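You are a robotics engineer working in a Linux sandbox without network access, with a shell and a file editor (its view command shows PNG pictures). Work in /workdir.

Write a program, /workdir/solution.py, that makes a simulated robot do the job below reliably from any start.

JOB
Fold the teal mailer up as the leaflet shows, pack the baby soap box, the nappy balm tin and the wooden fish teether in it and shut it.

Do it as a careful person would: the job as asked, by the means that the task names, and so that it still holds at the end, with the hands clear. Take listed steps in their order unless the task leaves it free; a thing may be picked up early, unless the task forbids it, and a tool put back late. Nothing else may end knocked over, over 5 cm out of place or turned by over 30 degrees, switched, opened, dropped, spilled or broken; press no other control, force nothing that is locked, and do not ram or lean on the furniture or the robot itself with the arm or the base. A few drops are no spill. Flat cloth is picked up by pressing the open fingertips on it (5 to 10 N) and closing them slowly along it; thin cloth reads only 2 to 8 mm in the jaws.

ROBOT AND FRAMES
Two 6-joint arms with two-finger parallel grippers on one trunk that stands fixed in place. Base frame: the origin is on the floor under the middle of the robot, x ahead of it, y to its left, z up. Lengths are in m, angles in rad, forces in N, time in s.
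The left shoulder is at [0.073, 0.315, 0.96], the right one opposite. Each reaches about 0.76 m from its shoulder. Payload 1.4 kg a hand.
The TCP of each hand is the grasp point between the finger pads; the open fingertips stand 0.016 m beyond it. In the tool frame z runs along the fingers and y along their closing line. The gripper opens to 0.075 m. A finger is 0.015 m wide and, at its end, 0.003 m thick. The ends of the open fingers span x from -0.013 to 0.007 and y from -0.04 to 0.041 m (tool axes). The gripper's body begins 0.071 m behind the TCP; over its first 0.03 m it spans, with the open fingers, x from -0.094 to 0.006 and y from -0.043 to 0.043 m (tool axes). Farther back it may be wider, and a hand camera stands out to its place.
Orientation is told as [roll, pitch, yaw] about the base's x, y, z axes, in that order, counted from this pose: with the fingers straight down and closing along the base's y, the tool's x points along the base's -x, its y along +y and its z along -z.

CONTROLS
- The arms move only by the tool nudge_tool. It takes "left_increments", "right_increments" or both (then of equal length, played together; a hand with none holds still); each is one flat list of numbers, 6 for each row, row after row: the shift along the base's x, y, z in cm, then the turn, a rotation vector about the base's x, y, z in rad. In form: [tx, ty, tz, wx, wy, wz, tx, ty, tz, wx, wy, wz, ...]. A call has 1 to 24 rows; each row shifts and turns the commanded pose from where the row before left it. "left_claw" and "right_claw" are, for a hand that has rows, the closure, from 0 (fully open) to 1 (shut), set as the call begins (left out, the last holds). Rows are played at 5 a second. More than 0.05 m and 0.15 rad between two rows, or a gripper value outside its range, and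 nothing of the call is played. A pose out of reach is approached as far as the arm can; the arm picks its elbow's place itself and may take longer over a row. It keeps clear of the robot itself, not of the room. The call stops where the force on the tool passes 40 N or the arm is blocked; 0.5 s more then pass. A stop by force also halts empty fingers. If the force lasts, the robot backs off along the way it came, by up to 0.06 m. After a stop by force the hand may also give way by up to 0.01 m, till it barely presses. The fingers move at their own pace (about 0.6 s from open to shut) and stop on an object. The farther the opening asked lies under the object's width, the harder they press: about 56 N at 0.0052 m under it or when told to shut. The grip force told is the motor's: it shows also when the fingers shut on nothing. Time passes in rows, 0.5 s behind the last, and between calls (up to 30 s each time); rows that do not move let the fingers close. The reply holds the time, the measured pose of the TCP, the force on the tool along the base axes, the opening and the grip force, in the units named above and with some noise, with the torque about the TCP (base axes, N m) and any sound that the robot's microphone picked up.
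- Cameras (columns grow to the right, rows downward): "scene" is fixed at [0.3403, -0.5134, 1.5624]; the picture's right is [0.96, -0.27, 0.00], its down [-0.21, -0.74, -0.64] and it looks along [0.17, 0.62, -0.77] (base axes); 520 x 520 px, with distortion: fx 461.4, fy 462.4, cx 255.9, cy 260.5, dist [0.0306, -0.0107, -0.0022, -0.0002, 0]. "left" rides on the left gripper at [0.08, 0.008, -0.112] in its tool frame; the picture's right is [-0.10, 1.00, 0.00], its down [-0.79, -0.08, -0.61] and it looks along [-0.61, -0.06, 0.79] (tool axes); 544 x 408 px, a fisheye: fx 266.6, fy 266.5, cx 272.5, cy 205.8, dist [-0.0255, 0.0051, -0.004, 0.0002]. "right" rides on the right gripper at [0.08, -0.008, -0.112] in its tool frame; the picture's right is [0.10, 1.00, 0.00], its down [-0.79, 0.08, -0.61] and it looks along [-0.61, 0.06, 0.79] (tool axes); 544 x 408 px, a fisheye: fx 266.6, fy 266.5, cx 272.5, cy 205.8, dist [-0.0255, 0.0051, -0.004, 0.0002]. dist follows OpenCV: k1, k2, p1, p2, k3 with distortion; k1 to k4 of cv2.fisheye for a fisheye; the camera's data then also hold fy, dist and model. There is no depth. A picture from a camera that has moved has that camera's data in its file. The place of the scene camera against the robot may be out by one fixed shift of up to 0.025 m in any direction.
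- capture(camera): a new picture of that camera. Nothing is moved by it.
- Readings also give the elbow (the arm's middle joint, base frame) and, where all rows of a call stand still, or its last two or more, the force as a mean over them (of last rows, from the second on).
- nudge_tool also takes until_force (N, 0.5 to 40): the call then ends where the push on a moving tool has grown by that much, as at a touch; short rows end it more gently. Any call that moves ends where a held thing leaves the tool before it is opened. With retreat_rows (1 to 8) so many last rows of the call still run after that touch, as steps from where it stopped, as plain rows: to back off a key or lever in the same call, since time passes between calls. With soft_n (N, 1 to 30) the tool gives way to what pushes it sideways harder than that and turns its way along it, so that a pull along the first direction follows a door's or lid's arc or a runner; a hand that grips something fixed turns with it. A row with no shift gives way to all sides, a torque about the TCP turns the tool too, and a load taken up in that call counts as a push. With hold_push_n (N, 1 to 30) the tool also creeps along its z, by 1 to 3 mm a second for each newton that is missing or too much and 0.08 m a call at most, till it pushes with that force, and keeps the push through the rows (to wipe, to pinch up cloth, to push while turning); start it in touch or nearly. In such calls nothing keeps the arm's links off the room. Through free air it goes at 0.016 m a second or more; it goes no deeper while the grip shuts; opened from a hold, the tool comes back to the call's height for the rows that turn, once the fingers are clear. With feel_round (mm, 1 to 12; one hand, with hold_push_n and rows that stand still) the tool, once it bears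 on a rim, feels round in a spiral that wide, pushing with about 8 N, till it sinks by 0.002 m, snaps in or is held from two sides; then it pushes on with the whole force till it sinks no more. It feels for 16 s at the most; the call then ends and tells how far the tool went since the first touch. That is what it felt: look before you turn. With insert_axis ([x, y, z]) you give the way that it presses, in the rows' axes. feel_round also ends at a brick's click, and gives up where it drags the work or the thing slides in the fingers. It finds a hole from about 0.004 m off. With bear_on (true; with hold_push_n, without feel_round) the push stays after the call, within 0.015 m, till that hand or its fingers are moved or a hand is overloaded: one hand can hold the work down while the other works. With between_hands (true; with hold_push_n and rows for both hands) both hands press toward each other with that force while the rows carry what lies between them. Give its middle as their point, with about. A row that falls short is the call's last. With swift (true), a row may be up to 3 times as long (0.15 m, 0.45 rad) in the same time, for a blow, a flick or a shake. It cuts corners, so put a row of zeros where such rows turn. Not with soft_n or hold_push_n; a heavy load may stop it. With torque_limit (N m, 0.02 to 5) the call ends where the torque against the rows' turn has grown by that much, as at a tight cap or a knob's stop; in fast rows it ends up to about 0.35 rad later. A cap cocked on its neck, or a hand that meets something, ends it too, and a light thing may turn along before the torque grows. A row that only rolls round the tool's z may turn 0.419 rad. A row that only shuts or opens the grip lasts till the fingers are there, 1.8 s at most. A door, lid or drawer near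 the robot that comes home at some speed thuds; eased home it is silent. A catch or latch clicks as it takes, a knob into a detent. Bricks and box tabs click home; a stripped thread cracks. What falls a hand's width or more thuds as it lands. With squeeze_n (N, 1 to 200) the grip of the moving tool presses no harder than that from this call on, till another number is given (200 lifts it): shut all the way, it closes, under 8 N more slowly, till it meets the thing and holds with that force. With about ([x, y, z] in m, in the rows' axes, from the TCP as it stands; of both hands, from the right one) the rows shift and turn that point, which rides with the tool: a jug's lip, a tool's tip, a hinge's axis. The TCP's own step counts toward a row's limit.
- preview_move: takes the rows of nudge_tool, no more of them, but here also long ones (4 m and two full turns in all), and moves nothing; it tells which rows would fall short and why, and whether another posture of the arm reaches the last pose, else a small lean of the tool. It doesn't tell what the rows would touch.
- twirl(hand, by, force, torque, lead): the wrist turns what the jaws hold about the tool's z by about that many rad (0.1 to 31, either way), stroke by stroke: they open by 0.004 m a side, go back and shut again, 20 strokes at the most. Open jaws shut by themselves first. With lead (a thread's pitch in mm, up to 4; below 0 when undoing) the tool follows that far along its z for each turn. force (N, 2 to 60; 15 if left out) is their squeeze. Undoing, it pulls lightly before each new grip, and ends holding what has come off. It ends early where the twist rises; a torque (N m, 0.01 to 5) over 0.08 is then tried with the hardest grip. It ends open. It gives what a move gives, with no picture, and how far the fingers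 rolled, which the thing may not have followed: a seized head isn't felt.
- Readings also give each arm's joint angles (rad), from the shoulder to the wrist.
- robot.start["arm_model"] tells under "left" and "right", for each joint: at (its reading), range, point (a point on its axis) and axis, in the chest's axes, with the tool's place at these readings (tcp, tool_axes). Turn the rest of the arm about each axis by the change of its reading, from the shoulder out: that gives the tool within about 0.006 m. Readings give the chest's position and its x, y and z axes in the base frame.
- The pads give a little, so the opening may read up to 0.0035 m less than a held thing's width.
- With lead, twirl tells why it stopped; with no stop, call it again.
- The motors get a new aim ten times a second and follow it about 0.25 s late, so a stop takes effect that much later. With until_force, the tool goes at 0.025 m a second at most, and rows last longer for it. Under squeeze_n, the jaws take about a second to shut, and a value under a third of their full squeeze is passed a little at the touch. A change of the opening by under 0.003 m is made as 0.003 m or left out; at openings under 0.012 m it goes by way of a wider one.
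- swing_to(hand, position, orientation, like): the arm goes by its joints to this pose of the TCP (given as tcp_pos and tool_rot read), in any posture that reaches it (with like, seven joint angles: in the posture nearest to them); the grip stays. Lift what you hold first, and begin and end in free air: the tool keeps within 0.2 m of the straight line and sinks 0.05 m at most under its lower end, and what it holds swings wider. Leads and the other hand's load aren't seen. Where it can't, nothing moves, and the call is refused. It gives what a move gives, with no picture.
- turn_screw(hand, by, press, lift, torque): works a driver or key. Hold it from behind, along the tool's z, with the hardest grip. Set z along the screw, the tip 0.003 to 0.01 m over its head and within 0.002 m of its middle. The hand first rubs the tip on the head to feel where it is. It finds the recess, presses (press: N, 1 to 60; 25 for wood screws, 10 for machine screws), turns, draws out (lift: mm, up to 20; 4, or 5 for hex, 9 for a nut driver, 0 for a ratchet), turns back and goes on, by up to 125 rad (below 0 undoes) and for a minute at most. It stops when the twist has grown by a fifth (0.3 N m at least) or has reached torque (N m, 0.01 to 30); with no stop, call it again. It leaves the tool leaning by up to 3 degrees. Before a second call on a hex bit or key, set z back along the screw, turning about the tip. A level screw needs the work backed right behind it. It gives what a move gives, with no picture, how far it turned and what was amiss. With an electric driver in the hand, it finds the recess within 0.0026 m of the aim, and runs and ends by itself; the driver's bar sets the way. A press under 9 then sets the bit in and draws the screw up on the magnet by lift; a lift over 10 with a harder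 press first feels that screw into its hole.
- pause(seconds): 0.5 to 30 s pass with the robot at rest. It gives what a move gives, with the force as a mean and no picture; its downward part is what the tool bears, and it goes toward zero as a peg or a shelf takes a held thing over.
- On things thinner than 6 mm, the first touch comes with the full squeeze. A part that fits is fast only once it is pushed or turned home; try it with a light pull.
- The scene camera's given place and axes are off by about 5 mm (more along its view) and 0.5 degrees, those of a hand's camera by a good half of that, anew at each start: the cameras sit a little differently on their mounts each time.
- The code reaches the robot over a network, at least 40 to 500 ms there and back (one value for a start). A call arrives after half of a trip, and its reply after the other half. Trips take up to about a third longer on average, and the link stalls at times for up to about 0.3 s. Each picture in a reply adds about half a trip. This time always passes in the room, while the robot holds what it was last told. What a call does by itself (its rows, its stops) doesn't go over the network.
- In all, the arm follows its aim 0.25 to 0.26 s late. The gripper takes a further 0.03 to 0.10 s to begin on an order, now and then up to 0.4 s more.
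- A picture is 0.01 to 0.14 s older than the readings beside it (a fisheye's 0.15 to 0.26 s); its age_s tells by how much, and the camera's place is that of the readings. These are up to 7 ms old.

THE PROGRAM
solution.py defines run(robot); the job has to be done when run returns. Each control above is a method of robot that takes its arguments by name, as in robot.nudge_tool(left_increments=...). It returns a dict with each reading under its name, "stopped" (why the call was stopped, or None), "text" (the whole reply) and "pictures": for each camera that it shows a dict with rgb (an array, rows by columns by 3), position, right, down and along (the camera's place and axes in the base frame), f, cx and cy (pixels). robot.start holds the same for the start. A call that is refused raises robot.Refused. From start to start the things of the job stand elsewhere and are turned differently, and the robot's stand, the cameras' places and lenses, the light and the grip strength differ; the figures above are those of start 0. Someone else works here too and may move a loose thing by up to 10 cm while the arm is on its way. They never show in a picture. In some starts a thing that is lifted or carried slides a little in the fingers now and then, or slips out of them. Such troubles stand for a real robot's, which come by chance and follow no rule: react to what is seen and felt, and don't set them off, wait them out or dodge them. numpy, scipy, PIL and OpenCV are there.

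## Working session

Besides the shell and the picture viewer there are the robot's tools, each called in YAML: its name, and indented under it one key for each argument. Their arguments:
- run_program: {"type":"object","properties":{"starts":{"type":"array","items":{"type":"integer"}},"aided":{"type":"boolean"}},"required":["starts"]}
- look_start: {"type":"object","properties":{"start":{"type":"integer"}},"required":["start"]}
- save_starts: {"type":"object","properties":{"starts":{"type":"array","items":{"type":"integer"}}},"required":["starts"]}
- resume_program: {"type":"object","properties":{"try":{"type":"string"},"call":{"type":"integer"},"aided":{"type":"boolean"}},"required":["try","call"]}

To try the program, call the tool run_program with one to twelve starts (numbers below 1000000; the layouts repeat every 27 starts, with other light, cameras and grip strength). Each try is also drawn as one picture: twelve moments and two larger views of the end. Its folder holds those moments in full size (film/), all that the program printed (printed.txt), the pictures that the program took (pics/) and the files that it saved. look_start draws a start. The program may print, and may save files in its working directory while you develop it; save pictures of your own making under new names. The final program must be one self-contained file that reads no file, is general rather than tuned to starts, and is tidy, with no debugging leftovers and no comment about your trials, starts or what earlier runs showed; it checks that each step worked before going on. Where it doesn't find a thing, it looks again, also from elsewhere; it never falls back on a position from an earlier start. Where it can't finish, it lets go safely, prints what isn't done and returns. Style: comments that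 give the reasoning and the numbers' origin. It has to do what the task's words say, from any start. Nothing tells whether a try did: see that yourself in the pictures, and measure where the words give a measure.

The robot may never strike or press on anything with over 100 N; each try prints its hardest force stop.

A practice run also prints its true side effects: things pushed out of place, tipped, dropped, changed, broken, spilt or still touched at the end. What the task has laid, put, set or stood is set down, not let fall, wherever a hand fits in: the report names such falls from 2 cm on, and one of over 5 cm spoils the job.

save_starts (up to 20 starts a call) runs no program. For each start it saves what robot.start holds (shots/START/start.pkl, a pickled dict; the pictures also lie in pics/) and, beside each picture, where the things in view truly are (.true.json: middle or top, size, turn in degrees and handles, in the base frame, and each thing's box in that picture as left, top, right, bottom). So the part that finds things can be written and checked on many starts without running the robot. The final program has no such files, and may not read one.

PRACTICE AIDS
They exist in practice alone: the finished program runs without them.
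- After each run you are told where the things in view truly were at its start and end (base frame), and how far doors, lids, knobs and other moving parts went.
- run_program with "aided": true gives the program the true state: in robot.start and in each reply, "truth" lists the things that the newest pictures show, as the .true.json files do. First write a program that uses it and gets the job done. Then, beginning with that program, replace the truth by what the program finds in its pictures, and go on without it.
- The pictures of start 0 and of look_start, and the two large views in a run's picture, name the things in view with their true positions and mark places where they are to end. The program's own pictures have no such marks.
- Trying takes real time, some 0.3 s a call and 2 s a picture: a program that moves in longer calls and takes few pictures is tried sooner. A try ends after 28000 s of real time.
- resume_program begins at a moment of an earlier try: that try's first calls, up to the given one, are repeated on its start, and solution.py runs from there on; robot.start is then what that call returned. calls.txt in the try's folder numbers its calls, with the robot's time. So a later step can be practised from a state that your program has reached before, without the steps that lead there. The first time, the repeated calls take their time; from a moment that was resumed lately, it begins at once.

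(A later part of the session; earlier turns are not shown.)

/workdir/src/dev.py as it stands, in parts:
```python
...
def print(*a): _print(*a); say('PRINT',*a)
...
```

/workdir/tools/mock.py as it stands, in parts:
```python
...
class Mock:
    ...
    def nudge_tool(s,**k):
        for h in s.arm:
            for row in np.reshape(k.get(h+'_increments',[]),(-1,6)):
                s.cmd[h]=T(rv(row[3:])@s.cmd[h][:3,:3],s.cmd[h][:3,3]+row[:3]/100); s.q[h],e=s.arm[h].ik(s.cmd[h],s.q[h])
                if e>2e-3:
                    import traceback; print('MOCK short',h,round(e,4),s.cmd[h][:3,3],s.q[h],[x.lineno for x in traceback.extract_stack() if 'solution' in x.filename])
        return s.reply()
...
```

```bash
cd /workdir; cat > solution.py <<'E'
def run(robot):
    def show(tag,r): print(tag,r['right_tcp_pos'],r['right_tool_rot'],r['stopped'],[l for l in r['text'].split('\n') if 'short' in l or 'stop' in l],[k for k in r if 'short' in k or 'reach' in k])
    show('0',robot.start)
    show('a',robot.nudge_tool(right_increments=[3,0,0,0,0,0]*20))
    show('z',robot.nudge_tool(right_increments=[0,0,0,0,0,0]))
    show('b',robot.nudge_tool(right_increments=[-3,0,0,0,0,0]*10))
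    show('c',robot.nudge_tool(right_increments=[3,0,0,0,0,0]*10+[-3,0,0,0,0,0]*10))
    show('d',robot.nudge_tool(right_increments=[0,0,0,0,0,.14]*22))
    show('e',robot.nudge_tool(right_increments=[0,0,0,0,0,-.14]*10))
E
```

```text
(no output)
```

run_program:
  starts: [0]
  aided: true

```text
start 0: the program ran to its end; ended at 17 s after 6 calls; force stops 0; side effects: none; picture: runs/119_start0/film.png
truly, at the start (base frame, m): teal mailer middle [0.458, 0.062, 0.741], turned -74.0 degrees; baby soap box middle [0.396, 0.491, 0.749], turned 87.0 degrees; teal mailer inside top [0.462, 0.063, 0.743], turned -74.0 degrees; nappy balm tin middle [0.54, 0.346, 0.749], turned -96.0 degrees; wooden fish teether middle [0.424, -0.245, 0.749], turned 64.0 degrees; teal mailer front wall middle [0.379, 0.038, 0.741], turned to 0.0 degrees (shut 90.0, open 0.0); teal mailer right front ear middle [0.415, -0.08, 0.741], turned to -0.0 degrees (shut 90.0, open 0.0); teal mailer left front ear middle [0.345, 0.157, 0.741], turned to -0.0 degrees (shut 90.0, open 0.0); teal mailer right outer wall middle [0.496, -0.065, 0.741], turned to -0.0 degrees (shut 90.0, open 0.0); teal mailer right wall top middle [0.505, -0.096, 0.741], turned to 0.0 degrees (shut 90.0, open 0.0); teal mailer left outer wall middle [0.421, 0.189, 0.741], turned to -0.0 degrees (shut 90.0, open 0.0); teal mailer right inner wall middle [0.514, -0.127, 0.741], turned to 0.0 degrees (shut 90.0, open 0.0); teal mailer left wall top middle [0.412, 0.22, 0.741], turned to 0.0 degrees (shut 90.0, open 0.0); teal mailer back wall middle [0.538, 0.085, 0.741], turned to -0.0 degrees (shut 90.0, open 0.0); teal mailer right back ear middle [0.571, -0.034, 0.741], turned to 0.0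 degrees (shut 90.0, open 0.0); teal mailer left inner wall middle [0.403, 0.25, 0.741], turned to 0.0 degrees (shut 90.0, open 0.0)
truly, at the end (base frame, m): teal mailer middle [0.458, 0.062, 0.741], turned -74.0 degrees; baby soap box middle [0.396, 0.491, 0.749], turned 87.0 degrees; teal mailer inside top [0.462, 0.063, 0.743], turned -74.0 degrees; nappy balm tin middle [0.54, 0.346, 0.749], turned -96.0 degrees; wooden fish teether middle [0.424, -0.245, 0.749], turned 64.0 degrees; teal mailer front wall middle [0.379, 0.038, 0.741], turned to 0.0 degrees (shut 90.0, open 0.0); teal mailer left front ear middle [0.345, 0.157, 0.741], turned to -0.0 degrees (shut 90.0, open 0.0); teal mailer right front ear middle [0.415, -0.08, 0.741], turned to -0.0 degrees (shut 90.0, open 0.0); teal mailer left inner wall middle [0.403, 0.25, 0.741], turned to 0.0 degrees (shut 90.0, open 0.0); teal mailer left wall top middle [0.412, 0.22, 0.741], turned to 0.0 degrees (shut 90.0, open 0.0)
truly, parts that move: teal mailer front wall turns from 90 (shut) to 0 (open) degrees: 0 at the start, 0 to 0 on the way, 0 at the end; teal mailer right front ear turns from 90 (shut) to 0 (open) degrees: -0 at the start, -0 to -0 on the way, -0 at the end; teal mailer left front ear turns from 90 (shut) to 0 (open) degrees: -0 at the start, -0 to -0 on the way, -0 at the end; teal mailer right outer wall turns from 90 (shut) to 0 (open) degrees: -0 at the start, -0 to -0 on the way, -0 at the end; teal mailer right wall top turns from 90 (shut) to 0 (open) degrees: 0 at the start, 0 to 0 on the way, 0 at the end; teal mailer left outer wall turns from 90 (shut) to 0 (open) degrees: -0 at the start, -0 to -0 on the way, -0 at the end; teal mailer right inner wall turns from 90 (shut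) to 0 (open) degrees: 0 at the start, 0 to 0 on the way, 0 at the end; teal mailer left wall top turns from 90 (shut) to 0 (open) degrees: 0 at the start, 0 to 0 on the way, 0 at the end
0 [0.2724, -0.0327, 0.9526] [0.0, -0.007, 0.005] None [] []
a [0.3928, -0.0328, 0.9532] [-0.002, -0.011, 0.0] None ['right hand out of reach, approached as far as the arm can: row 5 (row 5: joint 4 at its end (1 is at the shoulder); short by 0.031 m and 0.0 rad)'] ['right hand out of reach, approached as far as the arm can']
z [0.3929, -0.0327, 0.9533] [-0.002, -0.012, 0.0] None [] []
b [0.0909, -0.0326, 0.953] [0.008, -0.007, 0.009] None [] []
c [0.0907, -0.0329, 0.9502] [0.004, -0.005, 0.01] None [] []
d [0.0928, -0.0321, 0.952] [-0.004, -0.009, 3.079] None [] []
e [0.0922, -0.0338, 0.9523] [0.0, -0.007, 1.691] None [] []
```

```bash
cd /workdir && wc -l src/*.py && cat src/p4_hand.py
```

```text
   143 src/dev.py
   116 src/p0_head.py
   109 src/p1_mailer.py
   101 src/p2_arm.py
   239 src/p3_view.py
    77 src/p3b_things.py
    56 src/p3c_calibration.py
   274 src/p4_hand.py
   289 src/p5_table.py
   338 src/p6_fold.py
    87 src/p7_pack.py
   191 src/p8_close.py
    72 src/p9_run.py
     2 src/x_all.py
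    23 src/x_cal.py
     3 src/x_p.py
     3 src/x_r.py
    13 src/x_t.py
  2136 total
# ------------------------------------------------------------------------------------ moving

FREE = np.zeros(3)
ROW = (30, 0.125)  # mm and rad in one row, safely under the robot's limits
HOME = on_table(400, 0, -90)  # where both arms reach all of the mailer
REST = pose((330, -40, 200), -90, 5)  # beside it, out of the other arm's way


class Hand:
    """One hand. Poses are its fingertips', in the mailer's frame, mirrored for the left hand."""

    def __init__(self, rig, name):
        self.rig, self.name, self.side = rig, name, ' ' + name
        self.arm = Arm(rig.robot.start, name)
        self.flip = np.diag([1.0 if name == 'right' else -1.0, 1, 1, 1])
        self.sag = np.zeros(3)  # how far the arm comes to rest from its command
        self.jaws = 75          # the opening last asked for
        self.restart()

    def restart(self):
        """Take the measured pose as the command, as the robot does after a stop."""
        self.command, self.aim, self.push = self.read(), self.place(), FREE

    def read(self):
        reply = self.rig.reply
        R = Rotation.from_euler('xyz', reply[self.name + '_tool_rot']).as_matrix()
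        return at(1000 * np.array(reply[self.name + '_tcp_pos']), R @ np.diag([-1.0, 1, -1]))

    def joints(self):
        return self.arm.solve(self.read() @ TIP)[0]

    def load(self):
        reply = self.rig.reply
        return np.array(reply.get(self.name + '_mean force', reply[self.name + '_wrist_force']))

    def place(self):
        """Where the fingertips truly are, in the base frame."""
        q, load = self.joints(), self.load()
        load = load * np.clip(norm(load) / 3 - 1, 0, 1)  # the first 3 N are joint friction
        return self.arm.truly(q + FLEX * (self.arm.levers(q) @ load))

    def axes(self):
        return (self.rig.box @ self.flip)[:3, :3]

    def to_base(self, M):
        return self.rig.box @ self.flip @ M @ np.diag([1, self.flip[0, 0], 1, 1])

    def to_own(self, M):
        return self.flip @ inverse(self.rig.box) @ M @ np.diag([1, self.flip[0, 0], 1, 1])

    def fixed(self, M):
        """The pose that M would be with the mailer at HOME."""
        return self.flip @ inverse(self.rig.box) @ HOME @ self.flip @ M

    def goal(self):
        return self.to_own(self.aim)

    def tip(self):
        return self.to_own(self.place())[:3, 3]

    def lag(self):
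        return norm(self.goal()[:3, 3] - self.tip())

    def force(self):
        return self.axes().T @ self.load()

    def opening(self):
        return 1000 * self.rig.reply[self.name + '_opening']

    def margin(self, *poses):
        """The least room that these poses leave to the joints' limits and the robot's trunk."""
        room = []
        for M in map(self.to_base, poses):
            corners = apply(M, [(78, 0, -128), (-46, 0, -206), (-92, 0, -96)])
            trunk = np.maximum(corners[:, 0] - 190, corners[:, 2] - 920).min()
            room += [self.arm.solve(inverse(self.arm.stand()) @ M)[1], trunk / 125]
        return min(room)

    def order(self, M, push):
        """The command that brings the fingertips to M (base frame) while they push with `push`.

        At the end of its reach, the hand leans towards the shoulder as far as it has to.
        """
        x, y, _ = M[:3, 3] - self.arm.points[0]
        across = np.array([y, -x, 0]) / np.hypot(x, y)
        for lean in np.radians(range(0, 15)):
            leant = about(M[:3, 3], spin(across, lean)) @ M
            true = self.arm.solve(inverse(self.arm.stand()) @ leant)[0]
            q = true - self.arm.misreading(true - self.arm.misreading(true))
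            q += (1 / STIFFNESS + FLEX) * (self.arm.levers(q) @ push)
            q[-1] = np.clip(q[-1], *self.arm.limits[-1] + (0.03, -0.03))
            command = shift(self.arm.forward(q)[0], *-self.sag)
            miss = norm((self.arm.stand() @ self.arm.forward(true)[0] - M)[:3, 3])
            if self.arm.solve(command)[1] > 0.01 and miss < 10:
                return command @ inverse(TIP)
        raise Failed('a pose is out of the reach of the %s arm' % self.name)

    def plan(self, keys, step):
        """Commands through the keys, each a pose or a (pose, force), `step` mm apart."""
        rows = []
        for key in keys:
            M, push = key if isinstance(key, tuple) else (key, FREE)
            M, push, A = self.to_base(M), self.axes() @ push, self.aim
            n = int(np.ceil(max(1, norm((M - A)[:3, 3]) / step, norm(push - self.push) / 5,
                                norm(turn_between(A, M)) / min(0.12, 0.012 * step))))
            rows += [self.order(blend(A, M, t), self.push + t * (push - self.push))
                     for t in np.arange(1, n + 1) / n]
            self.aim, self.push = M, push
        return rows

    def move(self, *keys, step=10, jaws=None, **options):
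        self.rig.play({self: self.plan(keys, step)}, {self: jaws}, **options)

    def travel(self, *keys, jaws=None):
        """A quick move through free air, which also shows how far the arm sags."""
        self.move(*keys, step=35, jaws=jaws)
        self.sag = self.sag + 0.3 * ((self.read() - self.command)[:3, 3] - self.sag)

    def arc(self, M):
        """The way to M by even joint turns, which stays within reach, kept from dipping."""
        a, b = self.arm.solve(self.aim)[0], self.arm.solve(self.to_base(M))[0]
        n, floor = int(np.abs(b - a).max() / 0.3) + 1, min(self.goal()[2, 3], M[2, 3])
        keys = [self.to_own(self.arm.forward(a + (b - a) * i / n)[0]) for i in range(1, n)]
        return [shift(K, 0, 0, max(0, floor - K[2, 3])) for K in keys] + [M]

    def fly(self, M, jaws=None):
        self.travel(*self.arc(M), jaws=jaws)

    def rise(self, z):
        if self.goal()[2, 3] < z:
            self.move(shift(self.goal(), 0, 0, z - self.goal()[2, 3]), step=20)

    def lower(self, z):
        """Go straight down to the height z in short steps; stay where something bears the hand."""
        while self.goal()[2, 3] > z + 0.1:
            self.move(shift(self.goal(), 0, 0, -min(11, self.goal()[2, 3] - z)))
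            if self.force()[2] > 8:
                return self.relax()

    def rest(self):
        if norm((self.goal() - self.fixed(REST))[:3, 3]) > 20:
            self.rise(130)
            self.fly(self.fixed(REST))

    def grip(self, jaws, **options):
        self.rig.play({self: [self.command]}, {self: jaws}, **options)

    def holds_card(self):
        return self.jaws == 0 and 1.2 < self.opening() < 5

    def pinch(self, what):
        self.grip(0)
        if not self.holds_card():
            raise Failed('the %s hand missed the %s' % (self.name, what))

    def relax(self):
        """Stop pushing, and stay where the fingertips are."""
        self.aim, self.push = self.place(), FREE
        self.move(self.goal())

    def withdraw(self, jaws, distance):
        if self.push.any():
            self.relax()
        self.grip(jaws)
        self.move(backed(self.goal(), distance), step=12)

    def press_on(self, M, press):
        """Hold the card down with shut fingertips."""
        self.rise(M[2, 3] + 30)
        self.fly(shift(M, 0, 0, 30), jaws=0)
        self.touch(M, press)

    def touch(self, M, press):
        """Step down until the fingers bear near M, press there, and return the pose of the touch."""
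        self.move(shift(M, 0, 0, 5))
        idle = min(2, self.force()[2])
        for z in np.arange(2, -14, -2.5):
            self.move(shift(M, 0, 0, z))
            if self.force()[2] > max(7, idle + 6):  # clear of the joints' friction
                break
        M = at(self.tip(), M[:3, :3])
        self.aim, self.push = self.to_base(M), -self.load()
        self.move((M, (0, 0, -press)))
        return M

    def follow(self, M, push, most=14):
        """Go to M against a crease, and return the push that should make up for the lag."""
        self.move((M, push), step=8)
        lag = M[:3, 3] - self.tip()
        levers = self.arm.levers(self.joints()) @ self.axes()
        give = 1000 * levers.T @ (levers * (1 / STIFFNESS + FLEX)[:, None])
        push = push + 0.8 * np.linalg.solve(give + np.eye(3), lag)
        return push * min(1, most / (norm(push) + 1e-9))

    def parts(self, own_camera):
        """The arm as convex parts in the base frame, for masking it in pictures."""
        M, parts = self.place(), hand_parts(self.opening())
        if own_camera:
            return [apply(M, part) for part in parts]
        parts.append(block((-20, 98), (-22, 22), (-108, -150)))
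        cube, joints = block(*[(-42, 42)] * 3), self.arm.forward(self.joints())[1]
        return ([apply(M, part) for part in parts]
                + [np.vstack([a + cube, b + cube]) for a, b in zip(joints[1:], joints[2:])])


class Rig:
    """The robot's two hands and cameras, and what is known of the mailer."""

    def __init__(self, robot):
        self.robot, self.reply = robot, robot.start
        self.box, self.angles = HOME, {}
        self.left, self.right = self.hands = Hand(self, 'left'), Hand(self, 'right')
        self.soap, self.tin, self.fish = self.things = things_to_pack()
        self.calibration = Calibration(self.hands)
        self.carried, self.heard = None, ''

    def other(self, hand):
        return self.left if hand is self.right else self.right

    def call(self, control, **arguments):
        try:
            self.reply = getattr(self.robot, control)(**arguments)
        except self.robot.Refused as refusal:
            raise Failed('the robot refused a move: %s' % refusal)
        self.heard += ' '.join(re.findall(r'heard: (.*)', self.reply['text']))

    def play(self, paths, jaws, **options):
        """Send the hands' commands as rows of increments, 24 at a time."""
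        paths = {hand: list(path) for hand, path in paths.items()}
        while any(paths.values()):
            arguments, sent = {}, {}
            for hand, path in paths.items():
                sent[hand] = rows = [hand.command]
                while path and len(rows) <= 24:
                    A, B = rows[-1], path[0]
                    size = max(norm((B - A)[:3, 3]) / ROW[0], norm(turn_between(A, B)) / ROW[1])
                    rows.append(path.pop(0) if size <= 1 else blend(A, B, 1 / np.ceil(size)))
            for hand, rows in sent.items():
                rows += rows[-1:] * (max(map(len, sent.values())) - len(rows))
                arguments[hand.name + '_increments'] = [
                    float(x) for A, B in zip(rows, rows[1:])
                    for x in np.r_[(B - A)[:3, 3] / 10, turn_between(A, B)]]
                if jaws.get(hand) is not None:
                    hand.jaws = jaws[hand]
                    arguments[hand.name + '_claw'] = float(1 - np.clip(hand.jaws, 0, 75) / 75)
            self.call('nudge_tool', **arguments, **options)
            for hand, rows in sent.items():
                hand.command = rows[-1]
            text = self.reply['text']
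            if 'held thing left' in text and not self.carried:
                # Card sliding out of the fingers stops both arms; take up the rest of the rows.
                row = int(re.search(r'stopped in row (\d+)', text).group(1))
                for hand in self.hands:
                    paths[hand] = sent.get(hand, [hand.command] * (row + 1))[row:] + paths.get(hand, [])
                    hand.command = hand.read()
            elif self.reply['stopped'] or 'short' in text:
                for hand in self.hands:
                    hand.restart()
                raise Failed('a move was stopped (%s)' % (self.reply['stopped'] or 'it fell short'))

    def view(self, hand):
        """A picture from this hand at rest, its camera placed by the arm's calibration."""
        self.call('pause', seconds=0.5)  # the picture is up to 0.26 s older than the readings
        picture = self.robot.capture(camera=hand.name)['pictures'][hand.name]
        axes = Rotation.from_matrix(np.c_[picture['right'], picture['down'], picture['along']])
        hand.mount = inverse(hand.read() @ TIP) @ at(1000 * np.array(picture['position']),
                                                     axes.as_matrix())
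        view = View(picture, hand.place() @ hand.mount @ hand.arm.camera())
        for other in self.hands:
            for part in other.parts(other is hand):
                view.hide(part)
        return view
```

```bash
cd /workdir && cat src/p9_run.py && cat src/p7_pack.py
```

```text
# ------------------------------------------------------------------------------ the whole job

def set_down(rig):
    """Put what is carried on the table, unless it has slipped out."""
    hand, thing, _ = rig.carried
    if abs(hand.opening() - thing.width) > 12:
        rig.carried = thing.pose = None
        return
    if np.abs(hand.goal()[:2, 3]).max() < 170:  # over the mailer
        hand.rise(CARRY)
        hand.fly(pose((210, -20, CARRY), -90, PACK_LEAN))
    hand.lower(GRIP_LEVEL)
    release(rig)


def let_go(rig):
    """Free both hands and take them clear; a move that fails here doesn't bar the others."""
    if rig.carried:
        with suppress(Failed):
            set_down(rig)
    rig.carried = None
    for hand in rig.hands:
        with suppress(Failed):
            hand.relax()
            hand.grip(min(75, hand.opening() + 25), squeeze_n=200)
            hand.move(backed(hand.goal(), 50), step=12)
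    for hand in rig.hands:
        with suppress(Failed):
            hand.rise(min(hand.goal()[2, 3] + 30, 200))
            hand.rest()


def attempt(rig, step, *arguments, tries=3):
    """Do a step; where its checks fail, let go and begin it again."""
    for left in range(tries - 1, -1, -1):
        try:
            return step(rig, *arguments)
        except Failed as why:
            if not left:
                raise
            print('%s: %s; trying again' % (step.__name__, why))
            let_go(rig)


STEPS = [('calibrate the arms', calibrate),
         ('slide the mailer into reach', slide_blank),
         ('lift the lid wing', lift_wing),
         ('raise the back wall', raise_back),
         ('raise the front wall', raise_front),
         ('fold in the left ears', fold_ears, 'left'),
         ('lock the left side wall', roll_side, 'left'),
         ('fold in the right ears', fold_ears, 'right'),
         ('lock the right side wall', roll_side, 'right'),
         ('pack the baby soap box', pack, 'soap'),
         ('pack the nappy balm tin', pack, 'tin'),
         ('pack the wooden fish teether', pack, 'fish'),
         ('fold in the right wing', fold_wing, 'right'),
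         ('fold in the left wing', fold_wing, 'left'),
         ('fold the tuck flap', fold_tuck),
         ('shut the lid', shut_lid)]


def run(robot):
    rig = Rig(robot)
    for done, (_, step, *names) in enumerate(STEPS):
        try:
            attempt(rig, step, *[getattr(rig, name) for name in names])
        except Failed as why:
            let_go(rig)
            print('Stopped, as %s. Not done: %s.' % (why, '; '.join(row[0] for row in STEPS[done:])))
            return
    print('The mailer is folded, packed and shut.')
# ----------------------------------------------------------------------------------- packing

CARRY = 80  # fingertips' height over the table, with which a thing clears the 60 mm walls
FLOOR = 2 * HALF
UPRIGHT = {'back': 3, 'lid': 6}


def lies_inside(rig, thing):
    """Is the thing's middle within the walls, which stand 95 and 52 mm from the floor's?"""
    if thing.pose is None:
        return False
    return bool((np.abs((inverse(rig.box) @ thing.pose)[:2, 3]) < (80, 38)).all())


def free_end(rig, hand):
    """+1 for the hand's own end of the mailer, or -1 where a thing lies there already."""
    taken = [hand.to_own(thing.pose)[0, 3] for thing in rig.things if thing.packed]
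    return -1 if taken and taken[0] > 0 else 1


def spread_out(hand):
    """Open the fingers between the first two things, which makes room for the third."""
    M = pose((0, 3, CARRY), -90, PACK_LEAN)
    hand.move(M, step=20, jaws=8)
    hand.lower(FLOOR + 6)
    for jaws in (24, 40, 52, 60):
        hand.grip(jaws)
    hand.move(M, step=15, jaws=52)


def check_hold(rig):
    hand, thing, _ = rig.carried
    if abs(hand.opening() - thing.width) > 12:
        raise Failed('the %s has slipped out of the fingers' % thing.name)


def put_in(rig, hand, thing):
    """Carry the thing low to the mailer's side, lift it over the wall and set it down inside."""
    hand.rise(35)
    hand.fly(pose((190, -20, 35), -90, PACK_LEAN))
    check_hold(rig)
    held = hand.place() @ rig.carried[2]
    score, seen = thing.seek(rig.view(hand), held[:3, 3], 24)
    if score > 0.6:  # it may have slid along the pads
        slid = np.clip((inverse(hand.place()) @ seen - rig.carried[2])[:3, 3] @ (1, 0, 0), -20, 20)
        rig.carried = hand, thing, shift(rig.carried[2], slid, 0, 0)
    middle = hand.to_own(hand.aim @ rig.carried[2])[:3, 3] - hand.goal()[:3, 3]
    down = pose((thing.slot * free_end(rig, hand), 2, FLOOR) - middle, -90, PACK_LEAN)
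    hand.travel(shift(hand.goal(), -10, 0, CARRY - 35), shift(down, 0, 0, CARRY - down[2, 3]))
    check_hold(rig)
    hand.lower(down[2, 3])
    check_hold(rig)
    if hand.goal()[2, 3] > down[2, 3] + thing.HEIGHT + 8:
        raise Failed('the %s has met a wall' % thing.name)
    release(rig)
    hand.move(shift(hand.goal(), 0, 0, CARRY), step=15)


def pack(rig, thing):
    """Pick the thing up and put it in, unless it lies there, and see that it does."""
    for hand in rig.hands:
        if hand.holds_card():
            hand.withdraw(24, 50)
    find_things(rig)
    hand = hand_for(rig, thing.pose[:3, 3])
    rig.other(hand).rest()
    hand.rise(130)
    look(rig, hand, UPRIGHT)
    bring_back(rig, hand)
    if not lies_inside(rig, thing):
        hand = pick(rig, thing, [PACK_LEAN])
        if hand is None:
            make_room(rig, apply(rig.box, OUTLINE))
            hand = pick(rig, thing, [PACK_LEAN])
        if hand is None:
            raise Failed('the %s lies where it can not be taken' % thing.name)
        put_in(rig, hand, thing)
    view = look(rig, hand, UPRIGHT, pose((30, 0, 130), -90, 8)).view
    score, seen = thing.seek(view, thing.pose[:3, 3] + (0, 0, FLOOR), 30)
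    thing.pose = seen if score > 0.6 else None
    if not lies_inside(rig, thing):
        raise Failed('the %s is not to be seen in the mailer' % thing.name)
    thing.packed = True
    if sum(other.packed for other in rig.things) == 2:
        spread_out(hand)
```

```bash
cd /workdir && cat src/p0_head.py src/p1_mailer.py src/p2_arm.py
```

```text
"""Fold the teal mailer, pack the soap box, the balm tin and the fish teether, and shut it.

Lengths are in mm, angles in degrees (joints in rad) and forces in N. The mailer's frame has its
origin on the table under the middle of the floor panel, u to the right, v towards the lid, z up.
Every move is written for the right hand; the left hand plays its mirror image.

The arms read several degrees off and give way by some mm a newton. So they are first calibrated on
the flat blank, the mailer is measured again before each fold, and a push is commanded as a place
plus the force wanted there.
"""
import re
from contextlib import suppress

import cv2
import numpy as np
from scipy.spatial.transform import Rotation

TABLE = 740.0  # usual table height; what is left over goes into the arms' calibration


class Failed(Exception):
    """A step did not have the effect that it should."""


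# ---------------------------------------------------------------------------------- geometry

def spin(axis, rad):
    x, y, z = axis
    c, s = np.cos(rad), np.sin(rad)
    k = 1 - c
    return np.array([[c + x * x * k, x * y * k - z * s, x * z * k + y * s],
                     [y * x * k + z * s, c + y * y * k, y * z * k - x * s],
                     [z * x * k - y * s, z * y * k + x * s, c + z * z * k]])


def rx(a):
    return spin((1, 0, 0), np.radians(a))


def ry(a):
    return spin((0, 1, 0), np.radians(a))


def rz(a):
    return spin((0, 0, 1), np.radians(a))


def from_vector(w):
    return Rotation.from_rotvec(np.array(w, float)).as_matrix()


def turn_between(A, B):
    """Rotation vector that takes the pose A to the pose B."""
    return Rotation.from_matrix(B[:3, :3] @ A[:3, :3].T).as_rotvec()


def at(p=(0, 0, 0), R=np.eye(3)):
    M = np.eye(4)
    M[:3, :3], M[:3, 3] = R, p
    return M


def about(p, R):
    """The turn R about the point p."""
    return at(p - R @ np.array(p, float), R)


def inverse(M):
    return at(-M[:3, :3].T @ M[:3, 3], M[:3, :3].T)


def apply(M, points):
    return np.asarray(points, float) @ M[:3, :3].T + M[:3, 3]


def shift(M, *d):
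    return at(M[:3, 3] + d, M[:3, :3])


def backed(M, d):
    """The hand's pose M drawn back along its fingers."""
    return M @ at((0, 0, -d))


def blend(A, B, t):
    return at(A[:3, 3] + t * (B - A)[:3, 3], from_vector(t * turn_between(A, B)) @ A[:3, :3])


def on_table(x, y, yaw):
    return at((x, y, TABLE), rz(yaw))


def yaw_of(M):
    return np.degrees(np.arctan2(M[1, 0], M[0, 0]))


def wrap(a):
    return (a + 180) % 360 - 180


def norm(v):
    return float(np.linalg.norm(v))


def attitude(camera, back=0, side=0):
    """Fingers down and the hand's camera towards the azimuth `camera` (-90 is the robot's side).

    `back` leans the hand's body towards its camera, `side` a quarter turn to the left of that.
    """
    return rz(camera) @ rx(-side) @ ry(back) @ np.diag([1.0, -1.0, -1.0])


def pose(point, *lean):
    return at(point, attitude(*lean))


# -------------------------------------------------------------------------------- the mailer

HALF = 1.4  # half the card's thickness; the creases lie in its middle


def cutting_plan():
    """Panels as name: (parent, point on the crease, its axis, outline, the outline's cut edges).

    The sizes are those of the flat blank, measured in rectified pictures. A positive angle folds
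    a panel the way that the leaflet shows.
    """
    def both(half):
        return half + [(-u, v) for u, v in half[::-1]]

    plan = {
        'floor': (None, (0, 0), (1, 0), both([(103.3, -54), (103.3, 54)]), []),
        'front': ('floor', (0, -54), (-1, 0), both([(11.5, -112.6), (99.8, -112.6), (99.8, -54)]),
                  [0, 4]),
        'back': ('floor', (0, 54), (1, 0), both([(99.8, 54), (99.8, 111.9)]), []),
        'lid': ('back', (0, 111.9), (1, 0), both([(92.3, 111.9), (92.3, 216.6)]), []),
        'tuck': ('lid', (0, 216.6), (1, 0),
                 both([(88.5, 216.6), (86.5, 254), (82, 264), (72, 269.7)]), range(7)),
    }
    ear = [(99.8, 57), (146, 57), (150.3, 61), (150.3, 94.3), (126.3, 109.1), (99.8, 110.6)]
    wing = [(92.3, 113.5), (100, 115), (110, 120), (122, 131), (133, 145.3), (141, 159),
            (141, 194), (92.3, 210.2)]
    for s, side in ((1, ' right'), (-1, ' left')):
        for name, parent, outline, cuts in (
                ('front ear', 'front', [(u, -v) for u, v in ear], range(5)),
                ('back ear', 'back', ear, range(5)),
                ('outer', 'floor', [(103.3, -56.1), (161.4, -56.1), (161.4, 56.1), (103.3, 56.1)],
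                 [0, 2]),
                ('top', 'outer' + side, [(161.4, -52), (168.1, -52), (168.1, 52), (161.4, 52)], []),
                ('inner', 'top' + side,
                 [(168.1, -52.1), (224.9, -49.1), (224.9, 49.1), (168.1, 52.1)], range(3)),
                ('wing', 'lid', wing, range(7))):
            plan[name + side] = (parent, (s * outline[0][0], 0), (0, -s),
                                 [(s * u, v) for u, v in outline], cuts)
    return {name: (parent, np.r_[point, 0.0], np.r_[axis, 0.0], np.array(outline, float), cuts)
            for name, (parent, point, axis, outline, cuts) in plan.items()}


PANELS = cutting_plan()
NAMES = list(PANELS)
MIDDLE = (0, 45, 0)  # the flat blank's centre of area
OUTLINE = np.vstack([np.c_[p[3], np.zeros(len(p[3]))] for p in PANELS.values()])


def panel(name, *angles):
    """A panel's frame, given the angles of the creases from the floor out to it."""
    if name == 'floor':
        return at((0, 0, HALF))
    parent, point, axis = PANELS[name][:3]
    return panel(parent, *angles[:-1]) @ about(point, spin(axis, np.radians(angles[-1])))


def panel_frames(angles):
    """For each panel, the transform from the flat blank's coordinates to the mailer's frame."""
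    frames = {'floor': at((0, 0, HALF))}
    for name in NAMES[1:]:
        parent, point, axis = PANELS[name][:3]
        frames[name] = frames[parent] @ about(point, spin(axis, np.radians(angles.get(name, 0))))
    return frames


def carried_by(hinge):
    """Which panels move when this crease is folded."""
    moved = {hinge}
    for name in NAMES:
        if PANELS[name][0] in moved:
            moved.add(name)
    return np.array([name in moved for name in NAMES])


def edge_samples():
    """A point every 5 mm round each panel: its panel, place, outward normal, and if it is cut."""
    rows = []
    for k, (_, _, _, outline, cuts) in enumerate(PANELS.values()):
        for i, (a, b) in enumerate(zip(outline, np.roll(outline, -1, 0))):
            out = np.array([b[1] - a[1], a[0] - b[0]]) / norm(b - a)
            out *= np.sign(out @ (a - outline.mean(0)))
            n = max(1, int(norm(b - a) / 5))
            rows += [(k, np.r_[a + (b - a) * (j + 0.5) / n, 0], np.r_[out, 0], i in cuts)
                     for j in range(n)]
    return [np.array(column) for column in zip(*rows)]


EDGE_PANEL, EDGE_POINT, EDGE_OUT, EDGE_CUT = edge_samples()


def crosses(frames, eye, points, skip=None):
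    """For each point, how far along the sight line from `eye` the first panel is (1 = the point)."""
    first = np.full(len(points), np.inf)
    for k, M in enumerate(frames):
        back = inverse(M)
        o = apply(back, eye)
        d = apply(back, points) - o
        t = -o[2] / np.where(np.abs(d[:, 2]) < 1e-9, 1e-9, d[:, 2])
        outline = PANELS[NAMES[k]][3]
        side = np.roll(outline, -1, 0) - outline
        rel = (o[:2] + t[:, None] * d[:, :2])[:, None] - outline
        area = side[:, 0] * rel[..., 1] - side[:, 1] * rel[..., 0]
        hit = (t > 0) & ((area >= 0).all(1) | (area <= 0).all(1))
        if skip is not None:
            hit &= skip != k
        first = np.where(hit, np.minimum(first, t), first)
    return first


# ---------------------------------------------------------------------------------- the arms

JOINTS = [0, 1, 3, 4, 5, 6]  # the third of the seven readings belongs to no real joint
TIP = at((2, 0, 16.5))       # the fingertips' middle in the tool frame
# Newton metres for a radian between a joint's aim and its motor, and radians that a newton metre
# bends behind the motor: found by pushing on the table.
STIFFNESS = np.array([300, 400, 350, 16, 15, 11.0])
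FLEX = np.array([0.001, 0.0011, 0.0011, 0.005, 0.005, 0.005])


class Arm:
    """Kinematics of one arm, from its joints to the fingertips, and the errors of its readings."""

    def __init__(self, start, name):
        model = start['arm_model'][name]
        chest = at(1000 * np.array(start['chest position']))
        self.zero = np.array(model['at'])[JOINTS]
        self.limits = np.array(model['range'])[JOINTS]
        self.points = apply(chest, 1000 * np.array(model['point'])[JOINTS])
        self.axes = np.array(model['axis'], float)[JOINTS]
        self.axes /= np.linalg.norm(self.axes, axis=1, keepdims=True)
        tool = Rotation.from_matrix(np.array(model['tool_axes']).T).as_matrix()
        self.tool = chest @ at(1000 * np.array(model['tcp']), tool) @ TIP
        self.errors = USUAL_ERRORS.copy()
        # With all joints at zero the arm stands upright, which shows its link lengths.
        M, p, axes = self.forward(np.zeros(6))
        wrist, forearm = np.r_[p[5, 0], p[4, 1:]], p[3] - p[2]
        self.sense = np.sign(axes[0, 2])
        self.shoulder = np.array([p[1, 0] - p[0, 0], p[1, 2]])
        self.links = p[2, 2] - p[1, 2], np.hypot(forearm[0], forearm[2]), wrist[2] - p[3, 2]
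        self.crank = np.arctan2(forearm[0], forearm[2])
        self.wrist = apply(inverse(M), wrist)

    def forward(self, q):
        """The fingertips' pose, and a point on each joint's axis with its direction."""
        R, p, points, axes = np.eye(3), np.zeros(3), [], []
        for point, axis, angle in zip(self.points, self.axes, q - self.zero):
            points.append(R @ point + p)
            axes.append(R @ axis)
            R = R @ spin(axis, angle)
            p = points[-1] - R @ point
        return at(p, R) @ self.tool, np.array(points), np.array(axes)

    def solve(self, M):
        """Joints for the pose M, and the margin to the nearest limit (below 0: out of reach)."""
        upper, fore, last = self.links
        wrist = apply(M, self.wrist)
        out = wrist[:2] - self.points[0, :2]
        azimuth = np.arctan2(out[1], out[0])
        R = spin((0, 0, 1), -azimuth) @ M[:3, :3]
        z = R[:, 2]
        pitch = np.arctan2(z[0], z[2]) % (2 * np.pi)
        aim = np.array([norm(out) - last * np.sin(pitch), wrist[2] - last * np.cos(pitch)])
        aim -= self.shoulder
        bend = np.arccos(np.clip((aim @ aim - upper ** 2 - fore ** 2) / (2 * upper * fore), -1, 1))
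        lift = np.arctan2(*aim) - np.arctan2(fore * np.sin(bend), upper + fore * np.cos(bend))
        elbow = bend - self.crank
        x = np.array([np.cos(pitch), 0, -np.sin(pitch)])
        roll = np.arctan2(np.cross(x, R[:, 0]) @ z, x @ R[:, 0])
        q = np.array([self.sense * azimuth, lift, elbow, pitch - lift - elbow,
                      np.arccos(np.clip(self.sense * z[1], -1, 1)), self.sense * roll])
        slack = np.minimum(q - self.limits[:, 0], self.limits[:, 1] - q).min()
        return q, min(slack, (upper + fore - norm(aim)) / 125)

    def levers(self, q):
        """Metres that the fingertips move for a radian of each joint."""
        M, points, axes = self.forward(q)
        return np.cross(axes, M[:3, 3] - points) / 1000

    def weights(self, q):
        """Gravity's torque on each joint; rough masses will do, as the calibration scales it."""
        M, p, axes = self.forward(q)
        centres = np.array([(p[1] + p[2]) / 2, (p[2] + p[3]) / 2, p[4], p[5],
                            apply(M, (-46, 0, -100))])
        loads = np.outer([1.4, 1.0, 0.45, 0.4, 0.6], [0, 0, -0.0098])
        return np.array([axes[i] @ np.cross(centres - p[i], loads)[max(i - 1, 0):].sum(0)
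                         for i in range(6)])

    def misreading(self, q):
        return self.errors[OFFSETS] + self.errors[BENDING] * self.weights(q)

    def stand(self):
        """How the arm's foot truly stands against its drawing."""
        return shift(about(self.points[0], from_vector([*self.errors[TILT], 0])), *self.errors[FOOT])

    def truly(self, q):
        """The fingertips' true pose when the joints read q."""
        return self.stand() @ self.forward(q + self.misreading(q))[0]

    def camera(self):
        """The camera's true pose against its drawing."""
        return at(self.errors[LENS], from_vector(self.errors[GAZE]))


# An arm's errors: its camera's place (mm) and aim, its foot's place (mm) and tilt, each joint's
# zero, and its bending (rad for a newton metre); with their means and spreads on such arms.
LENS, GAZE, FOOT, TILT, OFFSETS, BENDING = np.split(np.arange(23), [3, 6, 9, 11, 17])
USUAL_ERRORS = np.r_[np.zeros(10), -0.015, 0, 0.008, -0.004, 0, 0, 0,
                     0, 0.0004, 0.0009, 0.0063, 0.009, 0]
ERROR_SPREAD = np.r_[[3] * 3, [0.005] * 3, 8, 5, 3, 0.005, 0.01, [0.012] * 3, [0.04] * 3,
                     1e-5, 0.0003, 0.0003, 0.001, 0.002, 1e-5]
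```

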